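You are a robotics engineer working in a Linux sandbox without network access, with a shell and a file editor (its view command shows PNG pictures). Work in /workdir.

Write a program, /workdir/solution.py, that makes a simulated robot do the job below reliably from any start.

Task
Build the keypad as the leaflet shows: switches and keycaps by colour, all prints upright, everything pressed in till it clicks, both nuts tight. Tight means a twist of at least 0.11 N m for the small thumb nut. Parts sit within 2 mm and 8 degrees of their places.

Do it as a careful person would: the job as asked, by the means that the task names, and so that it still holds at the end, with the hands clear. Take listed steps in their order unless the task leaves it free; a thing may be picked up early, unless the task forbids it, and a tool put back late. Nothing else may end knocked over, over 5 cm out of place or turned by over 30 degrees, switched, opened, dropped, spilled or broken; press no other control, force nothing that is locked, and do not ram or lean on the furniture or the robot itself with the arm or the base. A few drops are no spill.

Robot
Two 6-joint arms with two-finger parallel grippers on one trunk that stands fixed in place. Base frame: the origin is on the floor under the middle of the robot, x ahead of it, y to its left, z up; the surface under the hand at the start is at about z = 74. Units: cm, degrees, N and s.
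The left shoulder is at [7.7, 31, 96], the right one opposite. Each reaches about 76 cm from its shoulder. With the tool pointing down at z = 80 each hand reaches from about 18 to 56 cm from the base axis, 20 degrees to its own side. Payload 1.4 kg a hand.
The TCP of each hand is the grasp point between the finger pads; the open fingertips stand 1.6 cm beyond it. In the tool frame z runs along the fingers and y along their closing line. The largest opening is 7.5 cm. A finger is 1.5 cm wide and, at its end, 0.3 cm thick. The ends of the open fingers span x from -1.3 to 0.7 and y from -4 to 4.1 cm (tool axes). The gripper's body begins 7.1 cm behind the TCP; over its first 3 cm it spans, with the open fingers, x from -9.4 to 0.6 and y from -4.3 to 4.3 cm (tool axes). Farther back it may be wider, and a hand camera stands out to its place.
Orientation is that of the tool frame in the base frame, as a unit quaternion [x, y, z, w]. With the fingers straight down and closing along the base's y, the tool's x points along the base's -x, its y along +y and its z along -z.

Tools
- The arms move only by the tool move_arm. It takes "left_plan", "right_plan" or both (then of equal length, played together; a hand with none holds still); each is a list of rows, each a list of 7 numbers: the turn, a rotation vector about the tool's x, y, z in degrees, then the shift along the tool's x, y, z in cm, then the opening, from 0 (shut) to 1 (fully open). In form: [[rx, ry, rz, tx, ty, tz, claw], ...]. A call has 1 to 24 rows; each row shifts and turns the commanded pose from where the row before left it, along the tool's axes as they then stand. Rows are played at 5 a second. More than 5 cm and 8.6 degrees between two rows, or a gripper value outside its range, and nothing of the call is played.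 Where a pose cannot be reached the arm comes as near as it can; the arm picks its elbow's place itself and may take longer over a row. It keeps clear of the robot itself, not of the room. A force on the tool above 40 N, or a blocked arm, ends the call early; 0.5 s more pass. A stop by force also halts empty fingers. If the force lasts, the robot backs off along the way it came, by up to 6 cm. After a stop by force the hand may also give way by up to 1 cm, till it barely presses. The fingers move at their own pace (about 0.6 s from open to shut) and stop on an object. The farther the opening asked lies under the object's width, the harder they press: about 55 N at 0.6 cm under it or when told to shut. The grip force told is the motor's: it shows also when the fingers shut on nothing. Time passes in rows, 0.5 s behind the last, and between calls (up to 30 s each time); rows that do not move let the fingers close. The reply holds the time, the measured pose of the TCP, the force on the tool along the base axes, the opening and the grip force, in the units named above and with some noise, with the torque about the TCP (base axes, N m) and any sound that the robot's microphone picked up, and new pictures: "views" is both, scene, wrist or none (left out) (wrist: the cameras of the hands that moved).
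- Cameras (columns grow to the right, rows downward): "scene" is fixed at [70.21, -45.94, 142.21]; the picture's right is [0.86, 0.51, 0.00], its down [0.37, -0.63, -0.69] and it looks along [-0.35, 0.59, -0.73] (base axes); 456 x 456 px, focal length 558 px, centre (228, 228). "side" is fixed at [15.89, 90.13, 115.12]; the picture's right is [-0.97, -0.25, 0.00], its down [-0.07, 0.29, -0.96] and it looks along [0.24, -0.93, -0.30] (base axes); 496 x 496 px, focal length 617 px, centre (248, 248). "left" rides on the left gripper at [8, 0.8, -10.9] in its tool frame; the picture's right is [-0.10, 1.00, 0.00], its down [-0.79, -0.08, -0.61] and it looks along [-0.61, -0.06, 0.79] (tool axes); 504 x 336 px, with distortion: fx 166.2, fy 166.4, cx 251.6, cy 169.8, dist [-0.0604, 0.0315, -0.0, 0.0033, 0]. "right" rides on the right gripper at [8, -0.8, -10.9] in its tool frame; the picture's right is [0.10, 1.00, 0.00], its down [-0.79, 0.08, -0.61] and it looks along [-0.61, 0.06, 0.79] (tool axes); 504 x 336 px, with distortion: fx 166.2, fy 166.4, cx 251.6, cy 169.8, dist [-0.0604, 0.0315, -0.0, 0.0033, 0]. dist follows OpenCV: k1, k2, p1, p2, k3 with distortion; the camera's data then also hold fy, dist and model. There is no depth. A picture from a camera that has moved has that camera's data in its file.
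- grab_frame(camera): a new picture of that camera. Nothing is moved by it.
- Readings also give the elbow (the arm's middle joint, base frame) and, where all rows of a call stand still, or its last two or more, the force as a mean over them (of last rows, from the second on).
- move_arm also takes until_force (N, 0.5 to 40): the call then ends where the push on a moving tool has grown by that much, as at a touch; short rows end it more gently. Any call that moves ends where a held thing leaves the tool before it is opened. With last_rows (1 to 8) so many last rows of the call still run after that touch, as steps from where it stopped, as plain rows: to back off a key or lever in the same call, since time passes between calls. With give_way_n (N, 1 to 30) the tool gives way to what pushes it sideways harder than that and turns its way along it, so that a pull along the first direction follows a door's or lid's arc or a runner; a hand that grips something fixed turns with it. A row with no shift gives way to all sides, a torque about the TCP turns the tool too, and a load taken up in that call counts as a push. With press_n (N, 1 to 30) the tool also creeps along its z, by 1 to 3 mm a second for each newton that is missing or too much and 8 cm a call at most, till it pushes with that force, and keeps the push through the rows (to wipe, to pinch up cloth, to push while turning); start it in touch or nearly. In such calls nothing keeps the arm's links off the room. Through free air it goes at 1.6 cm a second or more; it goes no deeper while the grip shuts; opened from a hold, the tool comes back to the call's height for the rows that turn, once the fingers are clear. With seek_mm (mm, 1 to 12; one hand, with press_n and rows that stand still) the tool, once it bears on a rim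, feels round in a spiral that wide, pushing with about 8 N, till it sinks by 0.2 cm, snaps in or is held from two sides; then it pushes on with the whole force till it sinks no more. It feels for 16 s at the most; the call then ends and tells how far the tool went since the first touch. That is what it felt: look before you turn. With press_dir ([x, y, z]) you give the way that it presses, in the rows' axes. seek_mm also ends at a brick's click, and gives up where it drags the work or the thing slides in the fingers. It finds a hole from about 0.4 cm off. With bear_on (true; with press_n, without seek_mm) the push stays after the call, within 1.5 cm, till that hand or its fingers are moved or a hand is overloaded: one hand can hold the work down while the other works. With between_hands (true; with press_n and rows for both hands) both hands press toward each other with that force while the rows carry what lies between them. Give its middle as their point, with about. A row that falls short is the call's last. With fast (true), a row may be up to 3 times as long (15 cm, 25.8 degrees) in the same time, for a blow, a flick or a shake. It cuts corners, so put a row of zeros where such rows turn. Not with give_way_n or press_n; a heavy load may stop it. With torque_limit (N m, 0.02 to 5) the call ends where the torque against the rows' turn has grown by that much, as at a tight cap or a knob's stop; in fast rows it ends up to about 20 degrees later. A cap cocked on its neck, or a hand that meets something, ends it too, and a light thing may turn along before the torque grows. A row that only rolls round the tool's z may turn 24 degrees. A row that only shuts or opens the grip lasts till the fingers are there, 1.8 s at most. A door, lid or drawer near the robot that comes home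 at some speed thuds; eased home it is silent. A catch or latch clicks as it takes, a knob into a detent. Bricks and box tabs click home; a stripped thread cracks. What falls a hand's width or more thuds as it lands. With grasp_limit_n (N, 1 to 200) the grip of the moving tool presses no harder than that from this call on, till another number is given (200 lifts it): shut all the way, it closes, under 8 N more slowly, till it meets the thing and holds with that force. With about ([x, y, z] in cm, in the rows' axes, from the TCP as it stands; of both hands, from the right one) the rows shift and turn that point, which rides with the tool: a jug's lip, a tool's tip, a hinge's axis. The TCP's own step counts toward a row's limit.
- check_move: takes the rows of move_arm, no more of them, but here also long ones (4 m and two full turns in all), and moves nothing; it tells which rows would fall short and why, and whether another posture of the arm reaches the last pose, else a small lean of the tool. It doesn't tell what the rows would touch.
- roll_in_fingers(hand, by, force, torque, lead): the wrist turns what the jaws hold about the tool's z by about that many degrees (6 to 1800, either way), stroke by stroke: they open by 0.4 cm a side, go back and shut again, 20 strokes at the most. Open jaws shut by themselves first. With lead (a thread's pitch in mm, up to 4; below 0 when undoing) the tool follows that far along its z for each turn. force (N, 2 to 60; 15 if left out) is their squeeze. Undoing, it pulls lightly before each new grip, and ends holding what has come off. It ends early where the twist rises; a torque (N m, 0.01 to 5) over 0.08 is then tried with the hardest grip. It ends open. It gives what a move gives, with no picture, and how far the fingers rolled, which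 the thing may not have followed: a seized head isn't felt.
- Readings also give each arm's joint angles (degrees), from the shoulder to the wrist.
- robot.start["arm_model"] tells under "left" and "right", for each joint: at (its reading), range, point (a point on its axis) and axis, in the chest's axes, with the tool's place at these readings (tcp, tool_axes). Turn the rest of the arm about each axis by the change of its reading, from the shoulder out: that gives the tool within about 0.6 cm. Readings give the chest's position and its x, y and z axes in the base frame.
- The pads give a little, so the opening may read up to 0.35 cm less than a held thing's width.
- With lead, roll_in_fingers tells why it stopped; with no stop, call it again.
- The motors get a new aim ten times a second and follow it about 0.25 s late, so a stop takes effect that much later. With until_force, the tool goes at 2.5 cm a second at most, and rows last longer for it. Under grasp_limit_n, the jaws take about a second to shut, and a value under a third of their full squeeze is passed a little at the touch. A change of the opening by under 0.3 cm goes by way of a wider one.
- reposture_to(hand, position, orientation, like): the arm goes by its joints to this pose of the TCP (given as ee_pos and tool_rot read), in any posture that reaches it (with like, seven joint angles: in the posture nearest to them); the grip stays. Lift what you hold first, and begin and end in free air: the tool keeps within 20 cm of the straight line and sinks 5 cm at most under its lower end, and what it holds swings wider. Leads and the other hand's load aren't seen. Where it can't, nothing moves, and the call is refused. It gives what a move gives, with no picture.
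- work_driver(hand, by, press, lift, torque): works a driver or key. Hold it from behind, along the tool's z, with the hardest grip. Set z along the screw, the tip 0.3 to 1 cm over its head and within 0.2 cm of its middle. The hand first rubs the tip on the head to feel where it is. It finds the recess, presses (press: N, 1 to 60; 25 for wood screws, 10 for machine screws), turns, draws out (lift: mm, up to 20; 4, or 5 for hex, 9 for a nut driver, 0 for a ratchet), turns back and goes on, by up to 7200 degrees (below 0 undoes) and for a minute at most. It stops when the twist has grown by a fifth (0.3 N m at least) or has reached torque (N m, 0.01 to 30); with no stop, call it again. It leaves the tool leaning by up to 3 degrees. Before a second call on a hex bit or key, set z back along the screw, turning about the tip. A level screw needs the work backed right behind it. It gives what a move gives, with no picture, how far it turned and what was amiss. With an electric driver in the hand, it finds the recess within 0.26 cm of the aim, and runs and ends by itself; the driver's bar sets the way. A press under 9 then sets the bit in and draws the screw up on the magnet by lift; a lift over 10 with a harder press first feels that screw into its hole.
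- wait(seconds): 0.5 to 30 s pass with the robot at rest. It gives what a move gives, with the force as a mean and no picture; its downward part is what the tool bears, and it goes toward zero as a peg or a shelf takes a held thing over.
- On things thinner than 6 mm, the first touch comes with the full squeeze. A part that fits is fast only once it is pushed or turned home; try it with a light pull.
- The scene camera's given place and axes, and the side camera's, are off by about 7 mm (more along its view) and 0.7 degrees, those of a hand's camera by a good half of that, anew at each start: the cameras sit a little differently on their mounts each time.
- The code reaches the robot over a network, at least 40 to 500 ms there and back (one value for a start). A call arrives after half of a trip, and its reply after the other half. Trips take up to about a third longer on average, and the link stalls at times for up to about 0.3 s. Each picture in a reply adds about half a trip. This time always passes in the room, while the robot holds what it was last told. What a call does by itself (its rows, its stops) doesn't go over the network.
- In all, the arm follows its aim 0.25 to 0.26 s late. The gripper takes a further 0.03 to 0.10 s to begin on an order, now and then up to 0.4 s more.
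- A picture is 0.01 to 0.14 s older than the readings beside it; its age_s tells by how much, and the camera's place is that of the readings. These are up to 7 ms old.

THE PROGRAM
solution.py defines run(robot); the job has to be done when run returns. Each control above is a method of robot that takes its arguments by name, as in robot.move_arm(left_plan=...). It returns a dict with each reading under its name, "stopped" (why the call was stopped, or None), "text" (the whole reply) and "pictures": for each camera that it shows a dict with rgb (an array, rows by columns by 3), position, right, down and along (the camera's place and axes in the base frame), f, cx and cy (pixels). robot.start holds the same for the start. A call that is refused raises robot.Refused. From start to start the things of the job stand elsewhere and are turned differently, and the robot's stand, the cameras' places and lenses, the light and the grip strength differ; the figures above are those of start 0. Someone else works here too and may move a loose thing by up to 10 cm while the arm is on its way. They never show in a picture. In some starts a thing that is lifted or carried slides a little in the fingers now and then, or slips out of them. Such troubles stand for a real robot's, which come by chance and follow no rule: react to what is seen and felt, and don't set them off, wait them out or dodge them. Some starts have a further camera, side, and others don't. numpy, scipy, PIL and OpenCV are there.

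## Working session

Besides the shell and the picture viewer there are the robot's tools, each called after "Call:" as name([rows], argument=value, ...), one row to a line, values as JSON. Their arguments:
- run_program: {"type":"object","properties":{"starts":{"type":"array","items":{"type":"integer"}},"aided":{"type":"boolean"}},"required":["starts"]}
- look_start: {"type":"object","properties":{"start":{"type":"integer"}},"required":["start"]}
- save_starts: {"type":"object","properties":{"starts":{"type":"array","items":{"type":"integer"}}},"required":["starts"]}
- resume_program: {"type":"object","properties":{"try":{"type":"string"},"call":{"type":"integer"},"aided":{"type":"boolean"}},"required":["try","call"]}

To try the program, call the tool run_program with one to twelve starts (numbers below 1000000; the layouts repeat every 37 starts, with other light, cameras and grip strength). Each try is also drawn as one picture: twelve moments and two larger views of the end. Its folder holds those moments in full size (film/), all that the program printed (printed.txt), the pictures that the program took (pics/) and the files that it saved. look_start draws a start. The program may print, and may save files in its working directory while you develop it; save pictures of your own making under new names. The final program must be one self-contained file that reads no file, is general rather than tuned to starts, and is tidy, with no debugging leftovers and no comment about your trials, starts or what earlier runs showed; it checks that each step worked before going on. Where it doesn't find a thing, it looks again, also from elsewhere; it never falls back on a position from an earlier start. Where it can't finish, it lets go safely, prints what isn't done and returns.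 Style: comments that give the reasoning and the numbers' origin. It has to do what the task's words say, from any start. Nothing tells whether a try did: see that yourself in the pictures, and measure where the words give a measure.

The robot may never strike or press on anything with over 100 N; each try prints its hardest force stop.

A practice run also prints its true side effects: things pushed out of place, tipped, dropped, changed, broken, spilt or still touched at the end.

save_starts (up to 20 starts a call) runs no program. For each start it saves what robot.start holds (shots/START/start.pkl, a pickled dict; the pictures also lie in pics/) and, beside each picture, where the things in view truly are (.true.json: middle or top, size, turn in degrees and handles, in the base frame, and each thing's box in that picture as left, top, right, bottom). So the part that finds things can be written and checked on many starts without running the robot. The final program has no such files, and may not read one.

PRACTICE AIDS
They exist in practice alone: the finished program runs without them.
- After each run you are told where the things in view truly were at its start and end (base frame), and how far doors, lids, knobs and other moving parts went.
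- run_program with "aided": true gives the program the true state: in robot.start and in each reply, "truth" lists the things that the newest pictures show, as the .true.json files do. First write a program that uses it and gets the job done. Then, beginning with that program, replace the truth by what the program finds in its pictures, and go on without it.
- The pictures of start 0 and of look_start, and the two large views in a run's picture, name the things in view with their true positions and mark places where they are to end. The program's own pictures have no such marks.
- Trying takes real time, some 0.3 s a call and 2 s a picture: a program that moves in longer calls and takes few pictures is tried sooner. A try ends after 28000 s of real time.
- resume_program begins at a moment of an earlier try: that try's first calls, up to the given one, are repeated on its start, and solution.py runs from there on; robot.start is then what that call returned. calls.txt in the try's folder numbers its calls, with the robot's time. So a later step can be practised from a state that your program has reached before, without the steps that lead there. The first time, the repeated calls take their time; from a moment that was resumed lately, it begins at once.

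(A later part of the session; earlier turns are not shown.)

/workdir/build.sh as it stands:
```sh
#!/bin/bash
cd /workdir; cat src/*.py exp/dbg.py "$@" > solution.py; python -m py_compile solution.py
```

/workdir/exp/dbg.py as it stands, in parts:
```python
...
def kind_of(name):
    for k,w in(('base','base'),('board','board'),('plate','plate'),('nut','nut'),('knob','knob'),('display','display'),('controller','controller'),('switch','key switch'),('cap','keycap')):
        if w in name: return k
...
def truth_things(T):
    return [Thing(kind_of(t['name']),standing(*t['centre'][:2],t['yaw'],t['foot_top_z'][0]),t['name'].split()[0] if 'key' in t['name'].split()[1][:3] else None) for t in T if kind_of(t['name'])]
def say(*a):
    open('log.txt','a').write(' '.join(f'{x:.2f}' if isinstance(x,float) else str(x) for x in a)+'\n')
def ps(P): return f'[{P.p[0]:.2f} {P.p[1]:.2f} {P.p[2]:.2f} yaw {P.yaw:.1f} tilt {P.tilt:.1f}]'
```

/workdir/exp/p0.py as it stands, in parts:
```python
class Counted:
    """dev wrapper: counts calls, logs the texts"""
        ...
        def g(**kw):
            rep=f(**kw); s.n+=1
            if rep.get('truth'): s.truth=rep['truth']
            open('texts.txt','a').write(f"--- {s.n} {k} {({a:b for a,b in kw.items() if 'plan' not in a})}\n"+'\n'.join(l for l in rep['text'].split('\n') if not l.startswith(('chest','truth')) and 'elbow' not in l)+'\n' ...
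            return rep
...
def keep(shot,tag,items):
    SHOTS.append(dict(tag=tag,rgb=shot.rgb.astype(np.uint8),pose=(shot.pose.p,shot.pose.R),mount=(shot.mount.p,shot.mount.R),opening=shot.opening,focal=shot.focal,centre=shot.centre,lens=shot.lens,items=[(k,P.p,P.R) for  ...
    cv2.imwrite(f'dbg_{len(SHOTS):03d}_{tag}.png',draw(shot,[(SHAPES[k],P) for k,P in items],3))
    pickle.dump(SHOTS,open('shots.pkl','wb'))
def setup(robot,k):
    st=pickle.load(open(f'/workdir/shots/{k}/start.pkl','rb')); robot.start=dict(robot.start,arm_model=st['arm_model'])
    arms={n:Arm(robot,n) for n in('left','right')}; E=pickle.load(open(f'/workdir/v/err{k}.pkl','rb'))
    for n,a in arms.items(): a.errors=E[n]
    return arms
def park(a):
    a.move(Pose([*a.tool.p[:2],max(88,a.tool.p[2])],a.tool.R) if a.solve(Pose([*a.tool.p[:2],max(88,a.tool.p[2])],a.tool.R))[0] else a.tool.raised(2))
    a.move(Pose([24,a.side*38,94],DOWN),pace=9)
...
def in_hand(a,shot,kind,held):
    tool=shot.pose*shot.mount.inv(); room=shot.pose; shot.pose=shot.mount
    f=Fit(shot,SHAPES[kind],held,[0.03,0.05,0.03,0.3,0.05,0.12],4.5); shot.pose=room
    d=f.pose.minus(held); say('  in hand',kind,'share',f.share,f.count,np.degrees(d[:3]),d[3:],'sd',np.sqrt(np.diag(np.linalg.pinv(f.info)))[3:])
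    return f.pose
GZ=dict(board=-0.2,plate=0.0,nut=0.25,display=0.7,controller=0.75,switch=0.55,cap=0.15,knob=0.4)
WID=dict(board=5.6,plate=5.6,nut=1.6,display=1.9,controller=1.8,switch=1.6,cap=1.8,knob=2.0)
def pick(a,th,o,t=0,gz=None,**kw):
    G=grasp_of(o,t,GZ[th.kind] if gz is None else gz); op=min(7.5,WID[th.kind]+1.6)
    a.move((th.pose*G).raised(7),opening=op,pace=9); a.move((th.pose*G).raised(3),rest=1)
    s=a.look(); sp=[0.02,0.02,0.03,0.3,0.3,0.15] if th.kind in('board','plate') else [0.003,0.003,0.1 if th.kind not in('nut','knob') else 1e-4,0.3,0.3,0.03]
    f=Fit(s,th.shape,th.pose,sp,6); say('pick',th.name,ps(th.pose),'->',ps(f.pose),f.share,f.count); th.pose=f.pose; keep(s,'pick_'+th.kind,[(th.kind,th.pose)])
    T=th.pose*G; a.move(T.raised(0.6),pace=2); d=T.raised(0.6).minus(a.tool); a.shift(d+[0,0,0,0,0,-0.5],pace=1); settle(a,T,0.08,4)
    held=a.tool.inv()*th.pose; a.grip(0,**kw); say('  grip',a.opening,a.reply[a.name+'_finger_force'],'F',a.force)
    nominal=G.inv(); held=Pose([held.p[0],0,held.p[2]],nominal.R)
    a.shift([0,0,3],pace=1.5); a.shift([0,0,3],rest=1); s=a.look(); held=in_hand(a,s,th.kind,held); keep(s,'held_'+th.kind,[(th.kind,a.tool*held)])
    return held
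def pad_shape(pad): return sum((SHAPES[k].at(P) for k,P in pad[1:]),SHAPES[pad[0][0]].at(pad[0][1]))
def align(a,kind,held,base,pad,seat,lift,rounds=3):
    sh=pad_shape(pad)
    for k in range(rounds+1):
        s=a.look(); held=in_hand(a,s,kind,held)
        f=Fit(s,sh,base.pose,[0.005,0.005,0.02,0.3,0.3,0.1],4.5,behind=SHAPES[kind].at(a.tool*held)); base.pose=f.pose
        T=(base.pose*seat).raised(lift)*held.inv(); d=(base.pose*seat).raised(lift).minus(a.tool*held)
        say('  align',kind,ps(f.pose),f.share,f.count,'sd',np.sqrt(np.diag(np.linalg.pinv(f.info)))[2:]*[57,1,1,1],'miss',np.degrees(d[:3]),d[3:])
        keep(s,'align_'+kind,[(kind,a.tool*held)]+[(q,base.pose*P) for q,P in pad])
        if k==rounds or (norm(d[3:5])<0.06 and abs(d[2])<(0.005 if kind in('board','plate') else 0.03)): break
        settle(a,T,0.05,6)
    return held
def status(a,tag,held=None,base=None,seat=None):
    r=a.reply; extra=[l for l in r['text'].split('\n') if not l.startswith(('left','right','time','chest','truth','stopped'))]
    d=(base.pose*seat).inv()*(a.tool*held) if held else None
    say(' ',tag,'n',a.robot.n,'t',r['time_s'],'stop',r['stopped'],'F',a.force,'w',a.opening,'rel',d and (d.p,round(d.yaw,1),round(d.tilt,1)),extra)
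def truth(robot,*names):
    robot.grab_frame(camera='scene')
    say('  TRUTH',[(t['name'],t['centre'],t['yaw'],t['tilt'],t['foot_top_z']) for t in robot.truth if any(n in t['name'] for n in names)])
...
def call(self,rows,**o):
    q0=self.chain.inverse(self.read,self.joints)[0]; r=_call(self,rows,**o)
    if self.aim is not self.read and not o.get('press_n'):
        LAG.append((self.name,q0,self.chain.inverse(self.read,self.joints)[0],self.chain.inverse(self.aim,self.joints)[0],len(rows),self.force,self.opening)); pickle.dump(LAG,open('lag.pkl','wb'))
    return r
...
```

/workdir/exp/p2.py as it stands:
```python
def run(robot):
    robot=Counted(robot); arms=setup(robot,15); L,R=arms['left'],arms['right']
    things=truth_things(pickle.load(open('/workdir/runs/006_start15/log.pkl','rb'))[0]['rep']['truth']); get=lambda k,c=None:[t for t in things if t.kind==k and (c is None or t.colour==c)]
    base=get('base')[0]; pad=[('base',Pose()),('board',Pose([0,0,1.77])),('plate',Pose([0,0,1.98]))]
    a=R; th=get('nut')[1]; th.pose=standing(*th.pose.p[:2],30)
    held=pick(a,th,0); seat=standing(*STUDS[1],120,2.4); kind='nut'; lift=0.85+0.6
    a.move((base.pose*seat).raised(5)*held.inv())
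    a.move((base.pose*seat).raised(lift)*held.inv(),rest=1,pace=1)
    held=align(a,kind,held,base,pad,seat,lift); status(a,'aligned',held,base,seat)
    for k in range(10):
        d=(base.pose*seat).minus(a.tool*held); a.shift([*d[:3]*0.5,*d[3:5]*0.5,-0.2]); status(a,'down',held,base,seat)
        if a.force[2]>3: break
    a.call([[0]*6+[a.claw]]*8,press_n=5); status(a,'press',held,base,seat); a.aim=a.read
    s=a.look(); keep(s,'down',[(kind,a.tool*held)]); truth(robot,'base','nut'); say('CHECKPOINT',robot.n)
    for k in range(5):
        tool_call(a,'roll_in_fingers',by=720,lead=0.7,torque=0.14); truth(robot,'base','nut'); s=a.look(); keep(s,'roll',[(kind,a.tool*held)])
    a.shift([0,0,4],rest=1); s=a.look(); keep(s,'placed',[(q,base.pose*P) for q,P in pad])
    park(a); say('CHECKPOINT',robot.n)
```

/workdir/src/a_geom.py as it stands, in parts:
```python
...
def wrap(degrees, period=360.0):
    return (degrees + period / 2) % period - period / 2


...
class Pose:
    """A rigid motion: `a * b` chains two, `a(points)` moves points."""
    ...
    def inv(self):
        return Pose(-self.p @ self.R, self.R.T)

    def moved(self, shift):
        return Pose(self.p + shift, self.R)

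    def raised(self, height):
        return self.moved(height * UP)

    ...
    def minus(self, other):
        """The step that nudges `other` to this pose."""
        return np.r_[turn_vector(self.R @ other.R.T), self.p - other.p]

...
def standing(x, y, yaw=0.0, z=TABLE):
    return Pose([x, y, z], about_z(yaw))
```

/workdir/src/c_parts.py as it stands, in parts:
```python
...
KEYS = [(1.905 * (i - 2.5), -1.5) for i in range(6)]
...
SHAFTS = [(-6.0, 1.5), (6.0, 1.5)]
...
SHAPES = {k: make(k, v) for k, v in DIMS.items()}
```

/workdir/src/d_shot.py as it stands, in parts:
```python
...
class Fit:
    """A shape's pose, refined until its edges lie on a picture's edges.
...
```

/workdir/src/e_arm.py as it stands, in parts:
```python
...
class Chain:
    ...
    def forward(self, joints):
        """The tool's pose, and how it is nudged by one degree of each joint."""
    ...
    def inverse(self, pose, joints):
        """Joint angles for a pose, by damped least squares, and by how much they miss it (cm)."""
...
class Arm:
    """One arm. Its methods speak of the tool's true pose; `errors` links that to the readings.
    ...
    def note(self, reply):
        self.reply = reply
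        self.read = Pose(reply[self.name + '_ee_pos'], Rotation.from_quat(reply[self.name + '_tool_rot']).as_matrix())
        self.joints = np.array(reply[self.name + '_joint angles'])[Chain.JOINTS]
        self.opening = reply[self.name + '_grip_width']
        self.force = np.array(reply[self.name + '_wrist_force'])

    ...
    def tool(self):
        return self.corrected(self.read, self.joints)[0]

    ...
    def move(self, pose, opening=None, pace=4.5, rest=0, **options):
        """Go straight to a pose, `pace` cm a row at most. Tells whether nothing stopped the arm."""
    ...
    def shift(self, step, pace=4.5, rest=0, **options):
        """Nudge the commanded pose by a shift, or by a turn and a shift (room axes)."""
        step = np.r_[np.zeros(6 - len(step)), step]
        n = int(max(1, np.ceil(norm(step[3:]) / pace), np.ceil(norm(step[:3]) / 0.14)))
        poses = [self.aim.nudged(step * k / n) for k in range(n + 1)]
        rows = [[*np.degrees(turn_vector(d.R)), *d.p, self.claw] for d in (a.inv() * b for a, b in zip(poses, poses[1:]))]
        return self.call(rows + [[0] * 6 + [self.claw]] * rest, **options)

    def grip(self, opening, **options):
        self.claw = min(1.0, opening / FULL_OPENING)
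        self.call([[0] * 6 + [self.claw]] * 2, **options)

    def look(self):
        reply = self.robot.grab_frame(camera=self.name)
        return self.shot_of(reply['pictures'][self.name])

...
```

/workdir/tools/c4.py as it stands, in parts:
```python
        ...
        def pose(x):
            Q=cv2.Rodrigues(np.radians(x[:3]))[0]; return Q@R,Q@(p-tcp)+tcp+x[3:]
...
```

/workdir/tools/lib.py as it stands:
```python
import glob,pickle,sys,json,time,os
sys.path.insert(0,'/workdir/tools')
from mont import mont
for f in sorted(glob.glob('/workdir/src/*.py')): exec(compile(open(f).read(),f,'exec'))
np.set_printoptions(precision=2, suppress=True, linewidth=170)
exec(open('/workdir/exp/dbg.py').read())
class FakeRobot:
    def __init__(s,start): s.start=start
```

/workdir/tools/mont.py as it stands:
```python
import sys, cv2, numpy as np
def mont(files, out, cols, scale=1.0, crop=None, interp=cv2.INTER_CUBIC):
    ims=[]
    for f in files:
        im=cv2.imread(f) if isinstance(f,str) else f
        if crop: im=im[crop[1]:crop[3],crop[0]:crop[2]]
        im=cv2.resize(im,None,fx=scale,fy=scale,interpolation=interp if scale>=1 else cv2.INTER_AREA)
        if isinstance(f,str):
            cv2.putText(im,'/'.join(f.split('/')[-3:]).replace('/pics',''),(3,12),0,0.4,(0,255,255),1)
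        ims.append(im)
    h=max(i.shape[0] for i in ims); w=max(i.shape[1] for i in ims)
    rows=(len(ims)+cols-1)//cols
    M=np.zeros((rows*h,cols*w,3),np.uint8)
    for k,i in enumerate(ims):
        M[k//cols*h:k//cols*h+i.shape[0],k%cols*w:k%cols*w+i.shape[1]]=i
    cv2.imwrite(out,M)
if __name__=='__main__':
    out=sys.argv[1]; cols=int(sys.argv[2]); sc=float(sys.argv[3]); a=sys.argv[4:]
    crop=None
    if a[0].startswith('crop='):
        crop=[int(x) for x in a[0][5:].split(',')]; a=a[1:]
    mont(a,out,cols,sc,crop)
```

View /workdir/v/a.png

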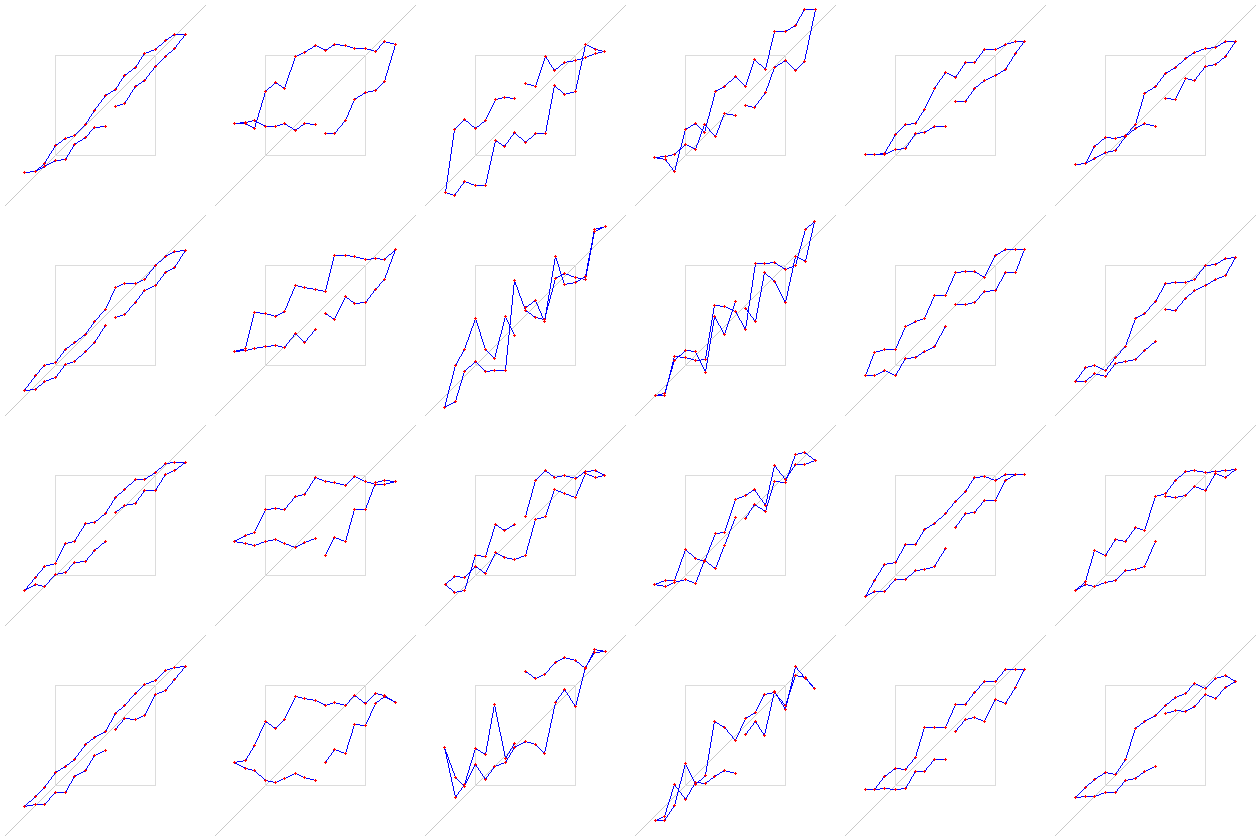

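```bash
cd /workdir
python - <<'E'
p='/workdir/exp/p0.py'; s=open(p).read()
s=s.replace("f=Fit(shot,SHAPES[kind],held,[0.03,0.05,0.03,0.3,0.05,0.12],4.5)","held=a.first; f=Fit(shot,SHAPES[kind],held,[0.02,0.03,0.03,0.3,0.05,0.05],4.5)")
s=s.replace("held=Pose([held.p[0],0,held.p[2]],nominal.R)","a.first=held=Pose([held.p[0],0,held.p[2]],nominal.R)")
s=s.replace("f=Fit(s,sh,base.pose,[0.005,0.005,0.02,0.3,0.3,0.1]","f=Fit(s,sh,standing(*base.pose.p[:2],base.pose.yaw),[0.004,0.004,0.02,0.3,0.3,0.1]")
s=s.replace("a.move((th.pose*G).raised(7),opening=op,pace=9)","a.move((th.pose*G).raised(6),opening=op,pace=9)")
s=s.replace("a.shift([0,0,3],pace=1.5); a.shift([0,0,3],rest=1)","a.shift([0,0,2],pace=1.5); a.shift([0,0,3],rest=1)")
open(p,'w').write(s)
E
cat > exp/p4.py <<'E'
def run(robot):
    robot=Counted(robot); arms=setup(robot,15); L,R=arms['left'],arms['right']
    things=truth_things(pickle.load(open('/workdir/runs/006_start15/log.pkl','rb'))[0]['rep']['truth']); get=lambda k,c=None:[t for t in things if t.kind==k and (c is None or t.colour==c)]
    base=get('base')[0]; pad=[('plate',Pose([0,0,2.0]))]; last=None
    jobs=[(get('controller')[0],L,0,10,Pose([2.3,1.5,1.93]),0.5,(0,0)),
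          (get('switch','blue')[0],L,0,0,Pose([*KEYS[0],1.93]),0.5,(0,0)),
          (get('switch','green')[0],L,0,0,Pose([*KEYS[1],1.93]),0.5,(0.15,0)),
          (get('switch','yellow')[0],L,0,0,Pose([*KEYS[2],1.93]),0.5,(0,0.2)),
          (get('cap','yellow')[0],R,180,0,Pose([*KEYS[2],2.9]),0.6,(0,0)),
          (get('cap','green')[0],L,0,0,Pose([*KEYS[1],2.9]),0.6,(0.15,0)),
          (get('knob')[0],L,0,0,Pose([*SHAFTS[0],2.9]),1.0,(0,0))]
    for th,a,o,t,seat,depth,off in jobs:
        try:
            if last not in(None,a): park(last)
            last=a; kind=th.kind
            if kind=='switch': th.pose=standing(*th.pose.p[:2],wrap(th.pose.yaw+60,90)-60)
            if kind=='knob': th.pose=standing(*th.pose.p[:2],-60)
            if th.name=='yellow cap': th.pose=standing(*th.pose.p[:2],th.pose.yaw+180)
            if th.name=='green cap': th=get('cap','blue')[0]; th.pose=standing(*th.pose.p[:2],th.pose.yaw+90); a=R; o=180
            last=a
            held=pick(a,th,o,t); lift=depth+0.6
            a.move((base.pose*seat).raised(3.5)*held.inv())
            a.move((base.pose*seat).raised(lift)*held.inv(),rest=1,pace=1)
            held=align(a,kind,held,base,pad,seat,lift,1); status(a,'aligned',held,base,seat)
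            for k in range(9):
                d=(base.pose*seat.moved([*off,0])).minus(a.tool*held); a.shift([*d[:3]*0.5,*d[3:5]*0.6,-0.3]); status(a,'down',held,base,seat)
                if a.force[2]>3: break
            dirn=[float(x) for x in -a.tool.R[2]]
            a.call([[0]*6+[a.claw]]*10,press_n=6,press_dir=dirn); status(a,'press6',held,base,seat); a.aim=a.read
            s=a.look(); keep(s,'down',[(kind,a.tool*held)]); truth(robot,'base',th.name.replace(' switch',' key switch').replace(' cap',' keycap'))
            a.call([[0]*6+[a.claw]]*10,press_n=20,seek_mm=3,press_dir=dirn); status(a,'seek20',held,base,seat); a.aim=a.read
            a.grip(a.opening+0.6); status(a,'open'); a.shift([0,0,3.5],rest=1); truth(robot,'base',th.name.replace(' switch',' key switch').replace(' cap',' keycap'))
            s=a.look(); f=Fit(s,pad_shape(pad),base.pose,[0.004,0.004,0.02,0.3,0.3,0.1],4.5); g=Fit(s,th.shape,f.pose*seat,[0.01,0.01,0.02,0.05,0.05,0.3],6); say('placed',ps(f.pose.inv()*g.pose),g.share); keep(s,'placed',[(kind,g.pose)])
            pad.append((kind,seat)); a.shift([0,0,2]); say('CHECKPOINT',robot.n)
        except Trouble as e: say('TROUBLE',e); a.shift([0,0,3])
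    park(last)
E
./build.sh exp/p0.py exp/p4.py
```

```text
(no output)
```

Call:
resume_program(try="008_start15", call=120, aided=true)

```text
start 15: the program ran to its end; ended at 360 s after 198 calls; force stops 0; side effects: none; picture: runs/012_start15/film.png
truly, at the start (base frame, cm): keypad base middle [41.0, -2.2, 75.7], turned -90.0 degrees; keypad circuit board middle [27.7, 7.4, 76.2], turned -81.0 degrees; switch plate middle [29.3, -12.7, 75.4], turned -96.0 degrees; small thumb nut middle [56.5, 7.9, 74.5], turned -74.0 degrees; black knob middle [23.9, 18.9, 74.7], turned -78.0 degrees; small thumb nut middle [48.0, -16.8, 74.5], turned 115.0 degrees; black knob middle [54.5, -23.8, 74.7], turned -69.0 degrees; blue display module middle [56.1, -8.4, 74.6], turned 72.0 degrees; purple controller module middle [53.5, 2.7, 74.8], turned -84.0 degrees; blue key switch middle [52.5, 15.1, 74.8], turned -92.0 degrees; blue keycap middle [51.5, -5.8, 74.5], turned -174.0 degrees; green key switch middle [37.5, 11.6, 74.8], turned -26.0 degrees; green keycap middle [54.1, -13.8, 74.5], turned -106.0 degrees; yellow key switch middle [51.5, 19.4, 74.8], turned -38.0 degrees; yellow keycap middle [38.0, -14.3, 74.5], turned 73.0 degrees; orange key switch middle [47.5, -2.3, 74.8], turned -116.0 degrees
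truly, at the end (base frame, cm): keypad base middle [41.0, -2.2, 75.7], turned -90.0 degrees; keypad circuit board middle [41.0, -2.2, 76.8], turned -90.0 degrees; switch plate middle [41.0, -2.1, 76.2], turned -90.0 degrees; small thumb nut middle [56.5, 7.9, 74.5], turned -74.0 degrees; black knob middle [42.5, 3.8, 77.7], turned -109.0 degrees; small thumb nut middle [48.0, -16.8, 74.5], turned 115.0 degrees; black knob middle [54.5, -23.8, 74.7], turned -69.0 degrees; blue display module middle [56.1, -8.4, 74.6], turned 72.0 degrees; purple controller module middle [53.5, 2.7, 74.8], turned -84.0 degrees; blue key switch middle [39.4, 2.8, 77.1], turned -95.0 degrees; blue keycap middle [51.5, -5.8, 74.5], turned -174.0 degrees; green key switch middle [39.6, 0.9, 77.1], turned -131.0 degrees; green keycap middle [54.1, -13.8, 74.5], turned -106.0 degrees; yellow key switch middle [39.5, -1.2, 76.7], turned -90.0 degrees; yellow keycap middle [39.5, -1.2, 77.7], turned 90.0 degrees; orange key switch middle [47.5, -2.3, 74.8], turned -116.0 degrees
```

```bash
cd /workdir/runs/012_start15; grep -v settle log.txt | sed -e "s/('keypad base', \[41.0, -2.2, 75.7\], -90.0, 0, \[74.0, 77.3\])/B/; s/stop None //; s/array//; s/ sd \[[^]]*\]//" | cut -c1-250
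```

```text
TROUBLE the left hand cannot reach [53.5  2.8 82.4]
pick blue switch [52.50 15.10 74.00 yaw -92.0 tilt 0.0] -> [52.43 15.27 74.00 yaw -92.8 tilt 0.0] 0.93 51
  grip 1.31 53.60 F [ 1.1 -0.6 -0.3]
  in hand switch share 0.79 22 [-0.06  0.31  0.03] [-0.04 -0.   -0.01]
  in hand switch share 0.64 18 [-0.05  0.72  0.01] [-0.02 -0.   -0.01]
  align switch [41.13 -2.17 73.99 yaw -90.0 tilt 0.1] 0.88 187 miss [0.77 1.48 0.06] [-0.39  0.6  -1.61]
  in hand switch share 0.39 12 [-0.02 -0.24  0.1 ] [ 0.05  0.01 -0.  ]
  align switch [41.07 -2.33 74.07 yaw -90.0 tilt 0.1] 0.88 129 miss [ 0.75 -0.25 -0.06] [ 0.03 -0.33  0.16]
  aligned n 24 t 130.80 F [ 1.  -0.2 -0.2] w 1.31 rel (([-0.33, -0.03,  0.94]), 0.1, 0.8) []
  down n 25 t 132.00 F [ 1.  -0.9  0.4] w 1.31 rel (([-0.14, -0.01,  0.89]), 0.1, 0.9) []
  down n 26 t 132.90 F [-0.8 -0.3 -0.4] w 1.31 rel (([ 0.2 , -0.01,  1.12]), -0.0, 0.9) []
  down n 27 t 133.80 F [-1.3  2.   0.7] w 1.31 rel (([0.09, 0.07, 0.95]), 0.1, 0.8) []
  down n 28 t 134.70 F [-0.4 -0.5  1.5] w 1.31 rel (([0.13, 0.07, 0.75]), 0.1, 0.8) []
  down n 29 t 135.60 F [-2.4  1.2  1.4] w 1.31 rel (([0.04, 0.12, 0.52]), -0.0, 0.6) []
  down n 30 t 136.50 F [-2.   1.3  2.5] w 1.31 rel (([0.05, 0.15, 0.5 ]), -0.0, 0.3) []
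  down n 31 t 137.40 F [-0.4  0.3  2.5] w 1.31 rel (([0.08, 0.15, 0.51]), -0.0, 0.3) []
  down n 32 t 138.20 F [-0.2  0.4  3.8] w 1.31 rel (([0.13, 0.15, 0.46]), -0.0, 0.3) []
  press6 n 33 t 140.90 F [-2.4  0.3  6. ] w 1.31 rel (([0.11, 0.2 , 0.43]), 0.1, 0.5) []
  TRUTH [B, ('blue key switch', [39.8, 2.3, 77.2], -90.0, 1, [76.4, 78.0])]
  seek20 n 36 t 158.30 F [-2.2  1.3  8.6] w 1.31 rel (([-0.12,  0.34,  0.36]), -0.8, 2.0) ['the left tool went since the first touch: [-0.01, 0.05, 0.0]']
  open n 37 t 159.40 F [-2.   0.6  4.7] w 1.90 rel None []
  TRUTH [B, ('blue key switch', [39.5, 2.7, 77.1], -93.0, 30, [75.9, 78.3])]
placed [-4.77 -1.61 2.19 yaw -0.3 tilt 0.2] 0.66
CHECKPOINT 41
pick green switch [37.50 11.60 74.00 yaw -26.0 tilt 0.0] -> [37.52 11.64 74.00 yaw -24.6 tilt 0.0] 0.91 50
  grip 1.45 54.00 F [0.4 0.9 0. ]
  in hand switch share 0.83 24 [ 0.11  0.44 -0.27] [-0.06 -0.01 -0.  ]
  in hand switch share 0.86 25 [-0.03  0.36  0.15] [-0.06 -0.   -0.01]
  align switch [41.07 -2.27 74.01 yaw -90.2 tilt 0.1] 0.84 228 miss [ 1.84  1.21 -0.37] [-0.43  0.6  -1.31]
  in hand switch share 0.52 16 [-0.07 -1.07  0.06] [ 0.23 -0.    0.  ]
  align switch [41.07 -2.32 74.10 yaw -90.0 tilt 0.1] 0.79 181 miss [1.31 0.14 0.25] [-0.07 -0.33  0.18]
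  aligned n 62 t 181.80 F [0.1 0.7 0.1] w 1.45 rel (([-0.32,  0.07,  0.92]), -0.3, 1.3) []
  down n 63 t 183.00 F [-1.4  1.1  0.4] w 1.45 rel (([-0.08,  0.24,  1.2 ]), 0.4, 1.4) []
  down n 64 t 183.90 F [-2.   2.7  0.6] w 1.45 rel (([0.2, 0.1, 1.2]), 0.1, 1.2) []
  down n 65 t 184.80 F [-1.1  0.9  0.5] w 1.45 rel (([0.22, 0.12, 0.85]), 0.1, 0.5) []
  down n 66 t 185.60 F [0.4 0.2 0.9] w 1.45 rel (([0.35, 0.12, 0.85]), 0.1, 0.7) []
  down n 67 t 186.50 F [ 0.4 -0.2  0.7] w 1.45 rel (([0.24, 0.05, 0.49]), 0.1, 0.4) []
  down n 68 t 187.40 F [-1.   1.5  1.5] w 1.45 rel (([0.18, 0.02, 0.44]), -0.1, 0.1) []
  down n 69 t 188.20 F [-0.7  0.3  2.3] w 1.45 rel (([0.21, 0.06, 0.43]), -0.1, 0.2) []
  down n 70 t 189.10 F [-0.8  0.4  4.2] w 1.45 rel (([0.2 , 0.06, 0.4 ]), -0.1, 0.2) []
  press6 n 71 t 191.80 F [0.6 0.6 5.9] w 1.45 rel (([0.22, 0.1 , 0.35]), -0.0, 0.3) []
  TRUTH [B, ('green key switch', [39.7, 0.2, 77.2], -90.0, 1, [76.4, 78.0])]
  seek20 n 74 t 209.20 F [-1.5  0.3  6.9] w 1.45 rel (([0.06, 0.21, 0.28]), -0.8, 2.3) ['the left tool went since the first touch: [-0.02, 0.04, -0.01]']
  open n 75 t 210.40 F [-1.4  0.6  5.2] w 2.07 rel None []
  TRUTH [B, ('green key switch', [39.0, 0.3, 77.2], -89.0, 0, [76.5, 78.0])]
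placed [-2.84 -1.48 2.04 yaw -0.1 tilt 0.0] 0.34
CHECKPOINT 79
pick yellow switch [51.50 19.40 74.00 yaw -38.0 tilt 0.0] -> [51.79 19.18 74.00 yaw -40.5 tilt 0.0] 0.58 32
  grip 1.45 54.50 F [ 0.   0.1 -0.2]
  in hand switch share 0.26 7 [ 0.04 -0.15 -0.05] [-0.29  0.   -0.01]
  in hand switch share 0.48 13 [ 0.12  0.52 -0.18] [ 0.08  0.01 -0.  ]
  align switch [41.16 -2.14 74.06 yaw -90.0 tilt 0.1] 0.73 232 miss [ 0.03  1.76 -0.19] [-0.33  0.24 -1.36]
  in hand switch share 0.32 9 [-0.03  0.73  0.05] [ 0.08 -0.   -0.  ]
  align switch [41.19 -2.12 74.09 yaw -90.0 tilt 0.1] 0.74 209 miss [-0.5  -0.4   0.27] [ 0.17 -0.11  0.37]
  aligned n 102 t 234.50 F [0.2 0.3 2. ] w 1.45 rel (([-0.11, -0.17,  0.73]), -0.3, 0.6) []
  down n 103 t 235.80 F [-0.7 -0.6  0.3] w 1.45 rel (([-0.02,  0.03,  0.71]), -0.3, 0.4) []
  down n 104 t 236.80 F [-1.5  0.5  3.7] w 1.45 rel (([-0.08,  0.11,  0.65]), 0.1, 0.3) []
  press6 n 105 t 239.50 F [-0.7  0.1  6.4] w 1.45 rel (([-0.1 ,  0.16,  0.62]), 0.1, 0.4) []
  TRUTH [B, ('yellow key switch', [39.7, -0.7, 77.2], -90.0, 1, [76.4, 78.0])]
  seek20 n 108 t 256.90 F [-2.3  1.3  6.9] w 1.45 rel (([-0.13,  0.14,  0.56]), -0.2, 2.1) ['the left tool went since the first touch: [-0.01, 0.05, 0.0]']
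  open n 109 t 258.10 F [-2.7  0.1  6.8] w 2.06 rel None []
  TRUTH [B, ('yellow key switch', [39.4, -0.8, 77.2], -78.0, 25, [76.1, 78.3])]
placed [-0.98 -1.58 1.71 yaw -0.4 tilt 0.2] 0.31
CHECKPOINT 113
pick yellow cap [38.00 -14.30 74.00 yaw -107.0 tilt 0.0] -> [38.08 -14.40 74.00 yaw -108.4 tilt 0.0] 0.88 29
  grip 1.72 53.90 F [-1.1 -0.1  2.3]
  in hand cap share 1.00 13 [ 0.04  0.03 -0.2 ] [ 0.02  0.   -0.01]
  in hand cap share 0.85 11 [ 0.02  0.04 -0.12] [ 0.02  0.   -0.01]
  align cap [40.98 -2.05 74.05 yaw -90.0 tilt 0.2] 0.83 272 miss [-0.51  0.58 -0.13] [-0.23 -0.21 -0.83]
  in hand cap share 0.71 10 [-0.01  0.06 -0.28] [ 0.05 -0.02 -0.01]
  align cap [40.98 -2.06 74.09 yaw -90.1 tilt 0.2] 0.83 271 miss [ 0.08 -0.18 -0.04] [-0.01 -0.02  0.1 ]
  aligned n 138 t 284.70 F [0.6 0.2 0.8] w 1.72 rel (([-0.03,  0.01,  1.1 ]), 0.0, 0.2) []
  down n 139 t 285.90 F [ 0.4 -0.8  2.6] w 1.72 rel (([ 0.06, -0.09,  0.66]), 0.0, 0.2) []
  down n 140 t 286.80 F [ 0.1 -0.4  2. ] w 1.72 rel (([ 0.05, -0.08,  0.65]), 0.0, 0.1) []
  down n 141 t 287.60 F [-0.4 -0.7  2.3] w 1.72 rel (([ 0.04, -0.05,  0.64]), 0.0, 0.2) []
  down n 142 t 288.50 F [-0.8 -0.7  2.5] w 1.72 rel (([ 0.03, -0.01,  0.61]), 0.0, 0.2) []
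  down n 143 t 289.40 F [-1.3 -0.5  4. ] w 1.72 rel (([0.1 , 0.04, 0.56]), -0.1, 0.2) []
  press6 n 144 t 292.10 F [-1.4 -1.2  5.7] w 1.72 rel (([0.09, 0.05, 0.49]), 0.0, 0.4) []
  TRUTH [B, ('yellow keycap', [39.6, -1.3, 78.0], 90.0, 1, [77.5, 78.6])]
  seek20 n 147 t 295.50 stop stopped in row 10 (right hand): it sank and bears again, or is held from two sides; the commanded pose is now the measured one F [ 0.6 -0.8 -0.1] w 1.72 rel (([0.1 , 0.02, 0.32]), -0.1, 0.6) ['the right tool went since th
  open n 148 t 296.80 F [ 0.8  0.5 -0.2] w 2.31 rel None []
  TRUTH [B, ('yellow keycap', [39.6, -1.2, 77.7], 90.0, 0, [77.1, 78.2])]
placed [-0.94 -1.55 3.21 yaw 0.2 tilt 0.0] 0.72
CHECKPOINT 152
TROUBLE the right hand cannot reach [51.5 -5.7 81.8]
pick knob [23.90 18.90 74.00 yaw -60.0 tilt 0.0] -> [23.96 18.94 74.00 yaw -60.0 tilt 0.0] 0.70 35
  grip 1.85 53.90 F [ 0.3  0.7 -0.1]
  in hand knob share 0.72 21 [ 0.19 -1.12  0.  ] [-0.13 -0.   -0.03]
  in hand knob share 0.64 18 [ 0.24 -1.74  0.01] [-0.12  0.   -0.02]
  align knob [41.00 -2.23 74.01 yaw -90.3 tilt 0.1] 0.68 123 miss [ 0.87  0.26 -0.89] [-0.77 -0.18 -0.71]
  in hand knob share 0.62 18 [ 0.1  -1.66  0.  ] [-0.12  0.   -0.02]
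  align knob [41.10 -2.22 74.03 yaw -90.3 tilt 0.1] 0.75 87 miss [-0.3   0.11  0.22] [ 0.19 -0.03  0.3 ]
  aligned n 178 t 324.20 F [ 2.9 -2.4 -0.8] w 1.85 rel (([-0.02, -0.19,  1.3 ]), -0.2, 0.3) []
  down n 179 t 325.60 F [-1.8  0.8 -0.7] w 1.85 rel (([-0.18, -0.15,  1.32]), -0.1, 0.3) []
  down n 180 t 326.50 F [-0.5  0.3  0.5] w 1.85 rel (([-0.04, -0.14,  1.36]), -0.2, 0.2) []
  down n 181 t 327.60 F [-2.   1.7  0.4] w 1.85 rel (([0.15, 0.17, 1.26]), -0.1, 0.6) []
  down n 182 t 328.50 F [ 0.4 -1.   0. ] w 1.85 rel (([0.28, 0.23, 1.2 ]), -0.1, 1.1) []
  down n 183 t 329.30 F [-1.8  0.9  0. ] w 1.85 rel (([0.14, 0.07, 1.02]), 0.1, 0.7) []
  down n 184 t 330.20 F [-1.1  0.6  0.2] w 1.85 rel (([0.02, 0.09, 0.84]), 0.1, 0.4) []
  down n 185 t 331.10 F [ 1.1 -0.9  0. ] w 1.85 rel (([-0.08, -0.03,  0.62]), 0.1, 0.2) []
  down n 186 t 332.00 F [-1.4  1.  -0.6] w 1.85 rel (([-0.11, -0.09,  0.08]), 0.2, 0.5) []
  down n 187 t 332.80 F [-1.3 -0.2  1.7] w 1.85 rel (([-0.11, -0.08,  0.01]), 0.2, 0.3) []
  press6 n 188 t 335.50 F [-0.4  0.9  5.5] w 1.85 rel (([-0.05, -0.06, -0.17]), 0.1, 0.2) ['heard: snap']
  TRUTH [B, ('black knob', [42.5, 3.8, 77.6], -109.0, 1, [76.9, 78.4]), ('black knob', [54.5, -23.8, 74.7], -69.0, 0, [74.0, 75.5])]
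  seek20 n 191 t 352.90 F [0.1 0.4 7.9] w 1.85 rel (([ 0.04, -0.09, -0.18]), -0.4, 1.9) ['the left tool went since the first touch: [-0.02, 0.0, 0.02]']
  open n 192 t 354.20 F [-0.1  0.3  4.2] w 2.45 rel None []
  TRUTH [B, ('black knob', [42.4, 3.8, 77.8], -109.0, 3, [77.0, 78.7]), ('black knob', [54.5, -23.8, 74.7], -69.0, 0, [74.0, 75.5])]
placed [-6.03 1.42 3.06 yaw 0.0 tilt 0.3] 0.72
CHECKPOINT 196
```

```bash
cd /workdir/runs/012_start15; grep -i -E "heard" texts.txt; ls dbg* | tr '\n' ' '; python /workdir/tools/mont.py /workdir/v/a.png 5 1.0 crop=570,290,930,600 dbg_00[1-9]* dbg_01[0-9]* dbg_020*
```

```text
heard: snap, snap
heard: snap
dbg_001_pick_switch.png dbg_002_held_switch.png dbg_003_align_switch.png dbg_004_align_switch.png dbg_005_down.png dbg_006_placed.png dbg_007_pick_switch.png dbg_008_held_switch.png dbg_009_align_switch.png dbg_010_align_switch.png dbg_011_down.png dbg_012_placed.png dbg_013_pick_switch.png dbg_014_held_switch.png dbg_015_align_switch.png dbg_016_align_switch.png dbg_017_down.png dbg_018_placed.png dbg_019_pick_cap.png dbg_020_held_cap.png dbg_021_align_cap.png dbg_022_align_cap.png dbg_023_down.png dbg_024_placed.png dbg_025_pick_knob.png dbg_026_held_knob.png dbg_027_align_knob.png dbg_028_align_knob.png dbg_029_down.png dbg_030_placed.png 
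```

View /workdir/v/a.png

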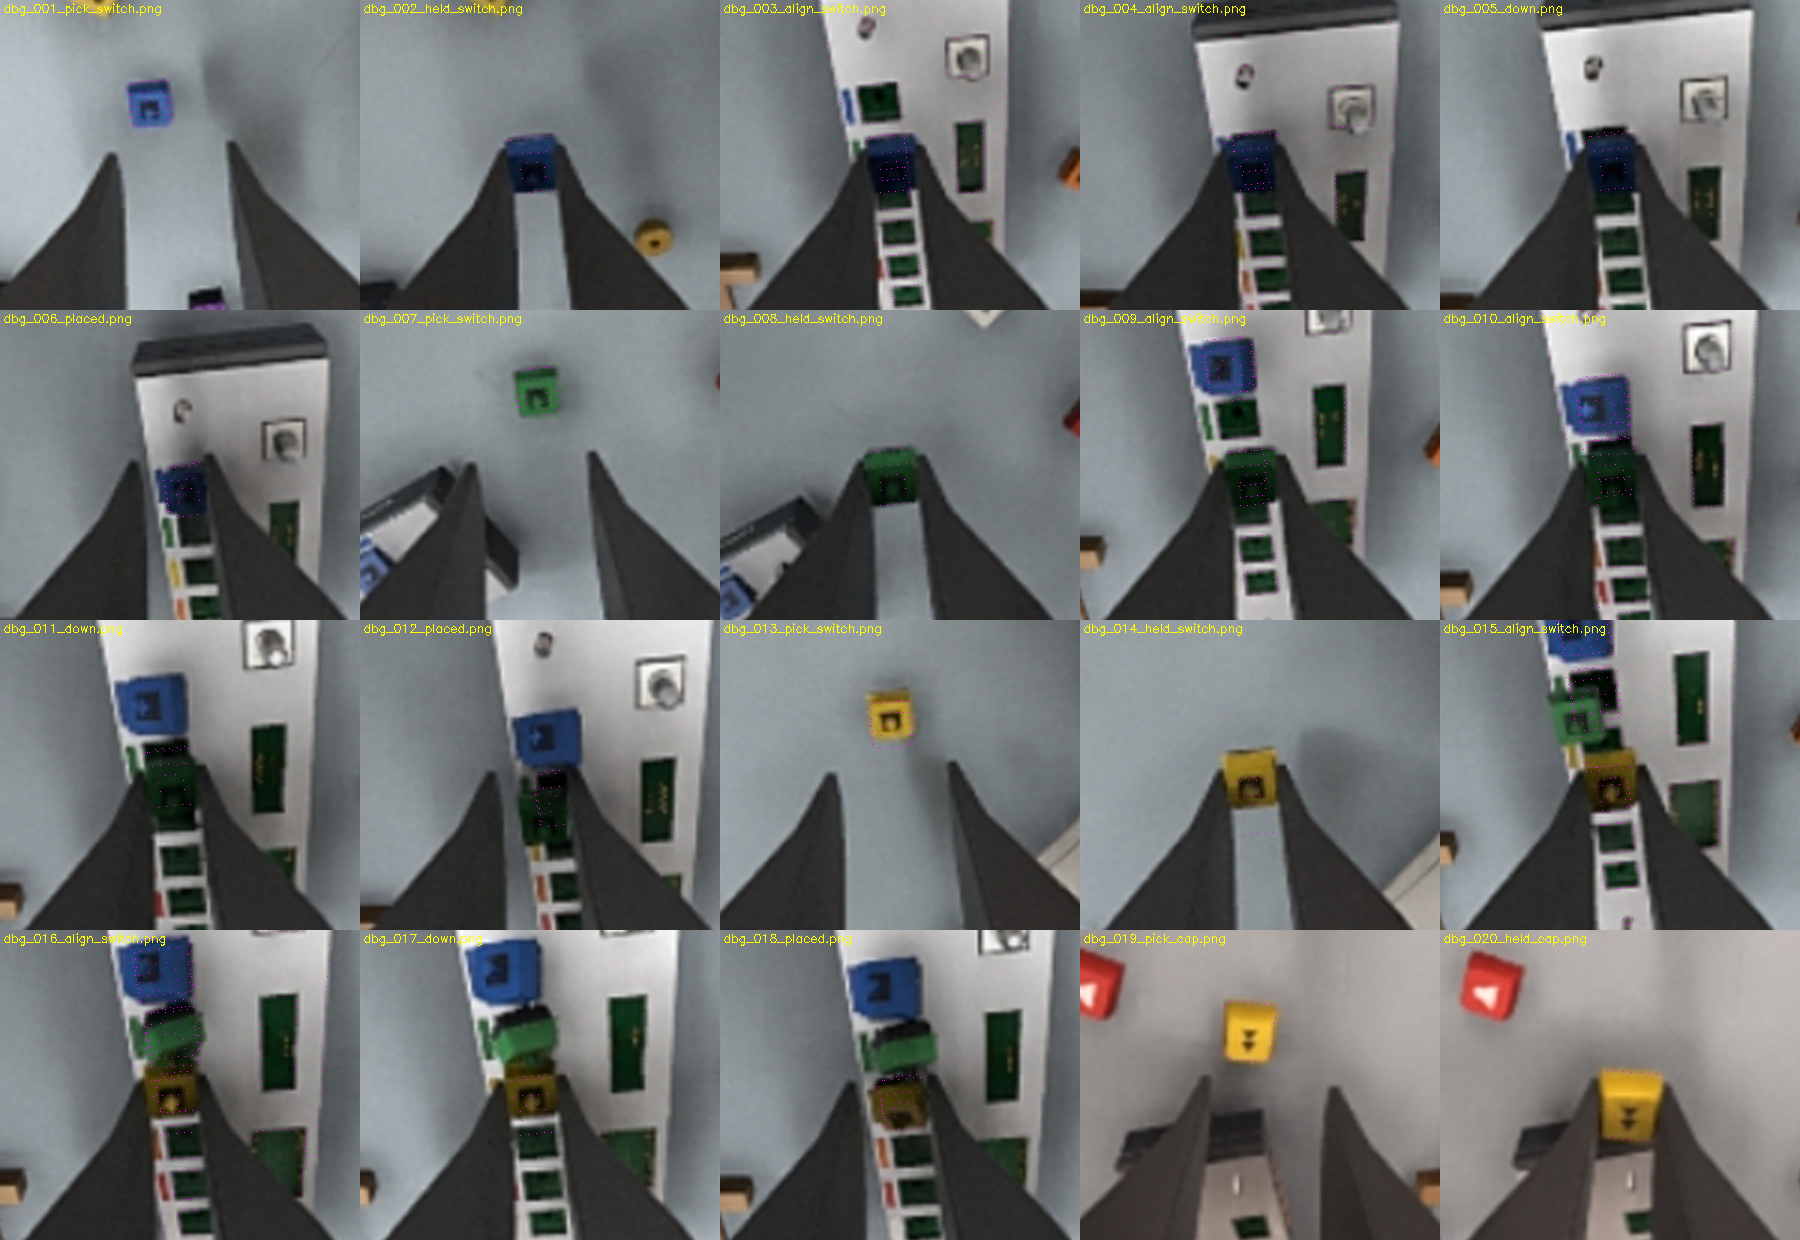

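```bash
cd /workdir
python - <<'E'
exec(open('tools/lib.py').read())
L=pickle.load(open('runs/006_start8/log.pkl','rb'))
for e in L[1:]:
    r=e['rep']; x=[l for l in r['text'].split('\n') if not l.startswith(('left','right','time','chest','truth'))]
    if x or r['stopped']: print(e['tag'],x,r['stopped'],set(r)-set(L[5]['rep']))
for run in('006_start0','006_start15'):
  L=pickle.load(open(f'runs/{run}/log.pkl','rb')); st=L[0]['rep']
  for n in('left','right'):
    a=Arm(FakeRobot(st),n); X=[];Y=[];Q=[]
    for e in L[1:]:
        if e['arm']!=n: continue
        a.note(e['rep']); q=a.chain.inverse(a.read,a.joints)[0]; c=a.chain.inverse(Pose(e['cp'],e['cR']),q)[0]; J=np.degrees(a.chain.forward(q)[1])*np.r_[1,1,1,.01,.01,.01][:,None]
        X.append(np.radians(c-q)); Y.append(-J.T@np.r_[e['rep'][n+'_torque'],a.force]); Q.append(q-a.joints)
    X=np.array(X);Y=np.array(Y); print(run,n,'K',np.array([np.polyfit(X[:,j],Y[:,j],1)[0] for j in range(6)]),'corr',np.array([np.corrcoef(X[:,j],Y[:,j])[0,1] for j in range(6)]),'lag sd',np.degrees(X.std(0)),'mean',np.degrees(X.mean(0)),'ik-read',np.std(Q,0))
E
grep -B3 -A3 "heard" runs/012_start15/texts.txt | cut -c1-200 | head -20; grep -h "stopped" runs/012_start15/texts.txt | sort | uniq -c
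```

```text
006_start0 left K [ -3.71 -11.11  11.41   4.81  -1.08   0.09] corr [-0.1  -0.43  0.23  0.1  -0.05  0.01] lag sd [0.31 0.71 0.64 0.45 0.24 0.5 ] mean [ 0.08  0.08 -0.27  0.17 -0.04 -0.09] ik-read [0.04 0.06 0.1  0.07 0.06 0.05]
006_start0 right K [ 12.07 -11.55  18.83  -9.    -4.21   4.73] corr [ 0.27 -0.47  0.41 -0.19 -0.19  0.5 ] lag sd [0.24 0.62 0.61 0.43 0.25 0.35] mean [ 0.06 -0.04 -0.16  0.16  0.14  0.16] ik-read [0.04 0.05 0.09 0.08 0.05 0.06]
006_start15 left K [ 16.74 -11.13  14.8  -14.45  -3.38   1.33] corr [ 0.34 -0.52  0.47 -0.35 -0.17  0.15] lag sd [0.26 0.76 1.   0.59 0.3  0.39] mean [ 0.04  0.14 -0.13 -0.06  0.01  0.1 ] ik-read [0.04 0.07 0.09 0.09 0.04 0.06]
006_start15 right K [ 6.2  -1.66 14.83  3.42 -1.17  0.7 ] corr [ 0.15 -0.06  0.33  0.07 -0.05  0.1 ] lag sd [0.27 0.57 0.58 0.35 0.2  0.35] mean [ 0.08  0.02 -0.03  0.06 -0.09  0.12] ik-read [0.04 0.06 0.1  0.07 0.06 0.04]
right_joint angles: [44.0, 55.7, 0.0, 66.8, 59.4, 89.0, -44.9]
right joints allow a turn about the tool's z of: [170.0, -70.0]
the right tool went since the first touch: [-0.07, 0.08, -0.29]
heard: snap, snap
stopped in row 10 (right hand): it sank and bears again, or is held from two sides; the commanded pose is now the measured one
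--- 148 move_arm {'views': 'none'}
time_s: 296.8
--
right_finger_force: 0.1
right_joint angles: [-20.5, -4.5, 0.0, 119.0, 67.9, 88.5, -19.2]
left joints allow a turn about the tool's z of: [60.0, -170.0]
heard: snap
--- 189 grab_frame {'camera': 'left'}
taken
--- 190 grab_frame {'camera': 'scene'}
      1 stopped in row 10 (right hand): it sank and bears again, or is held from two sides; the commanded pose is now the measured one
```

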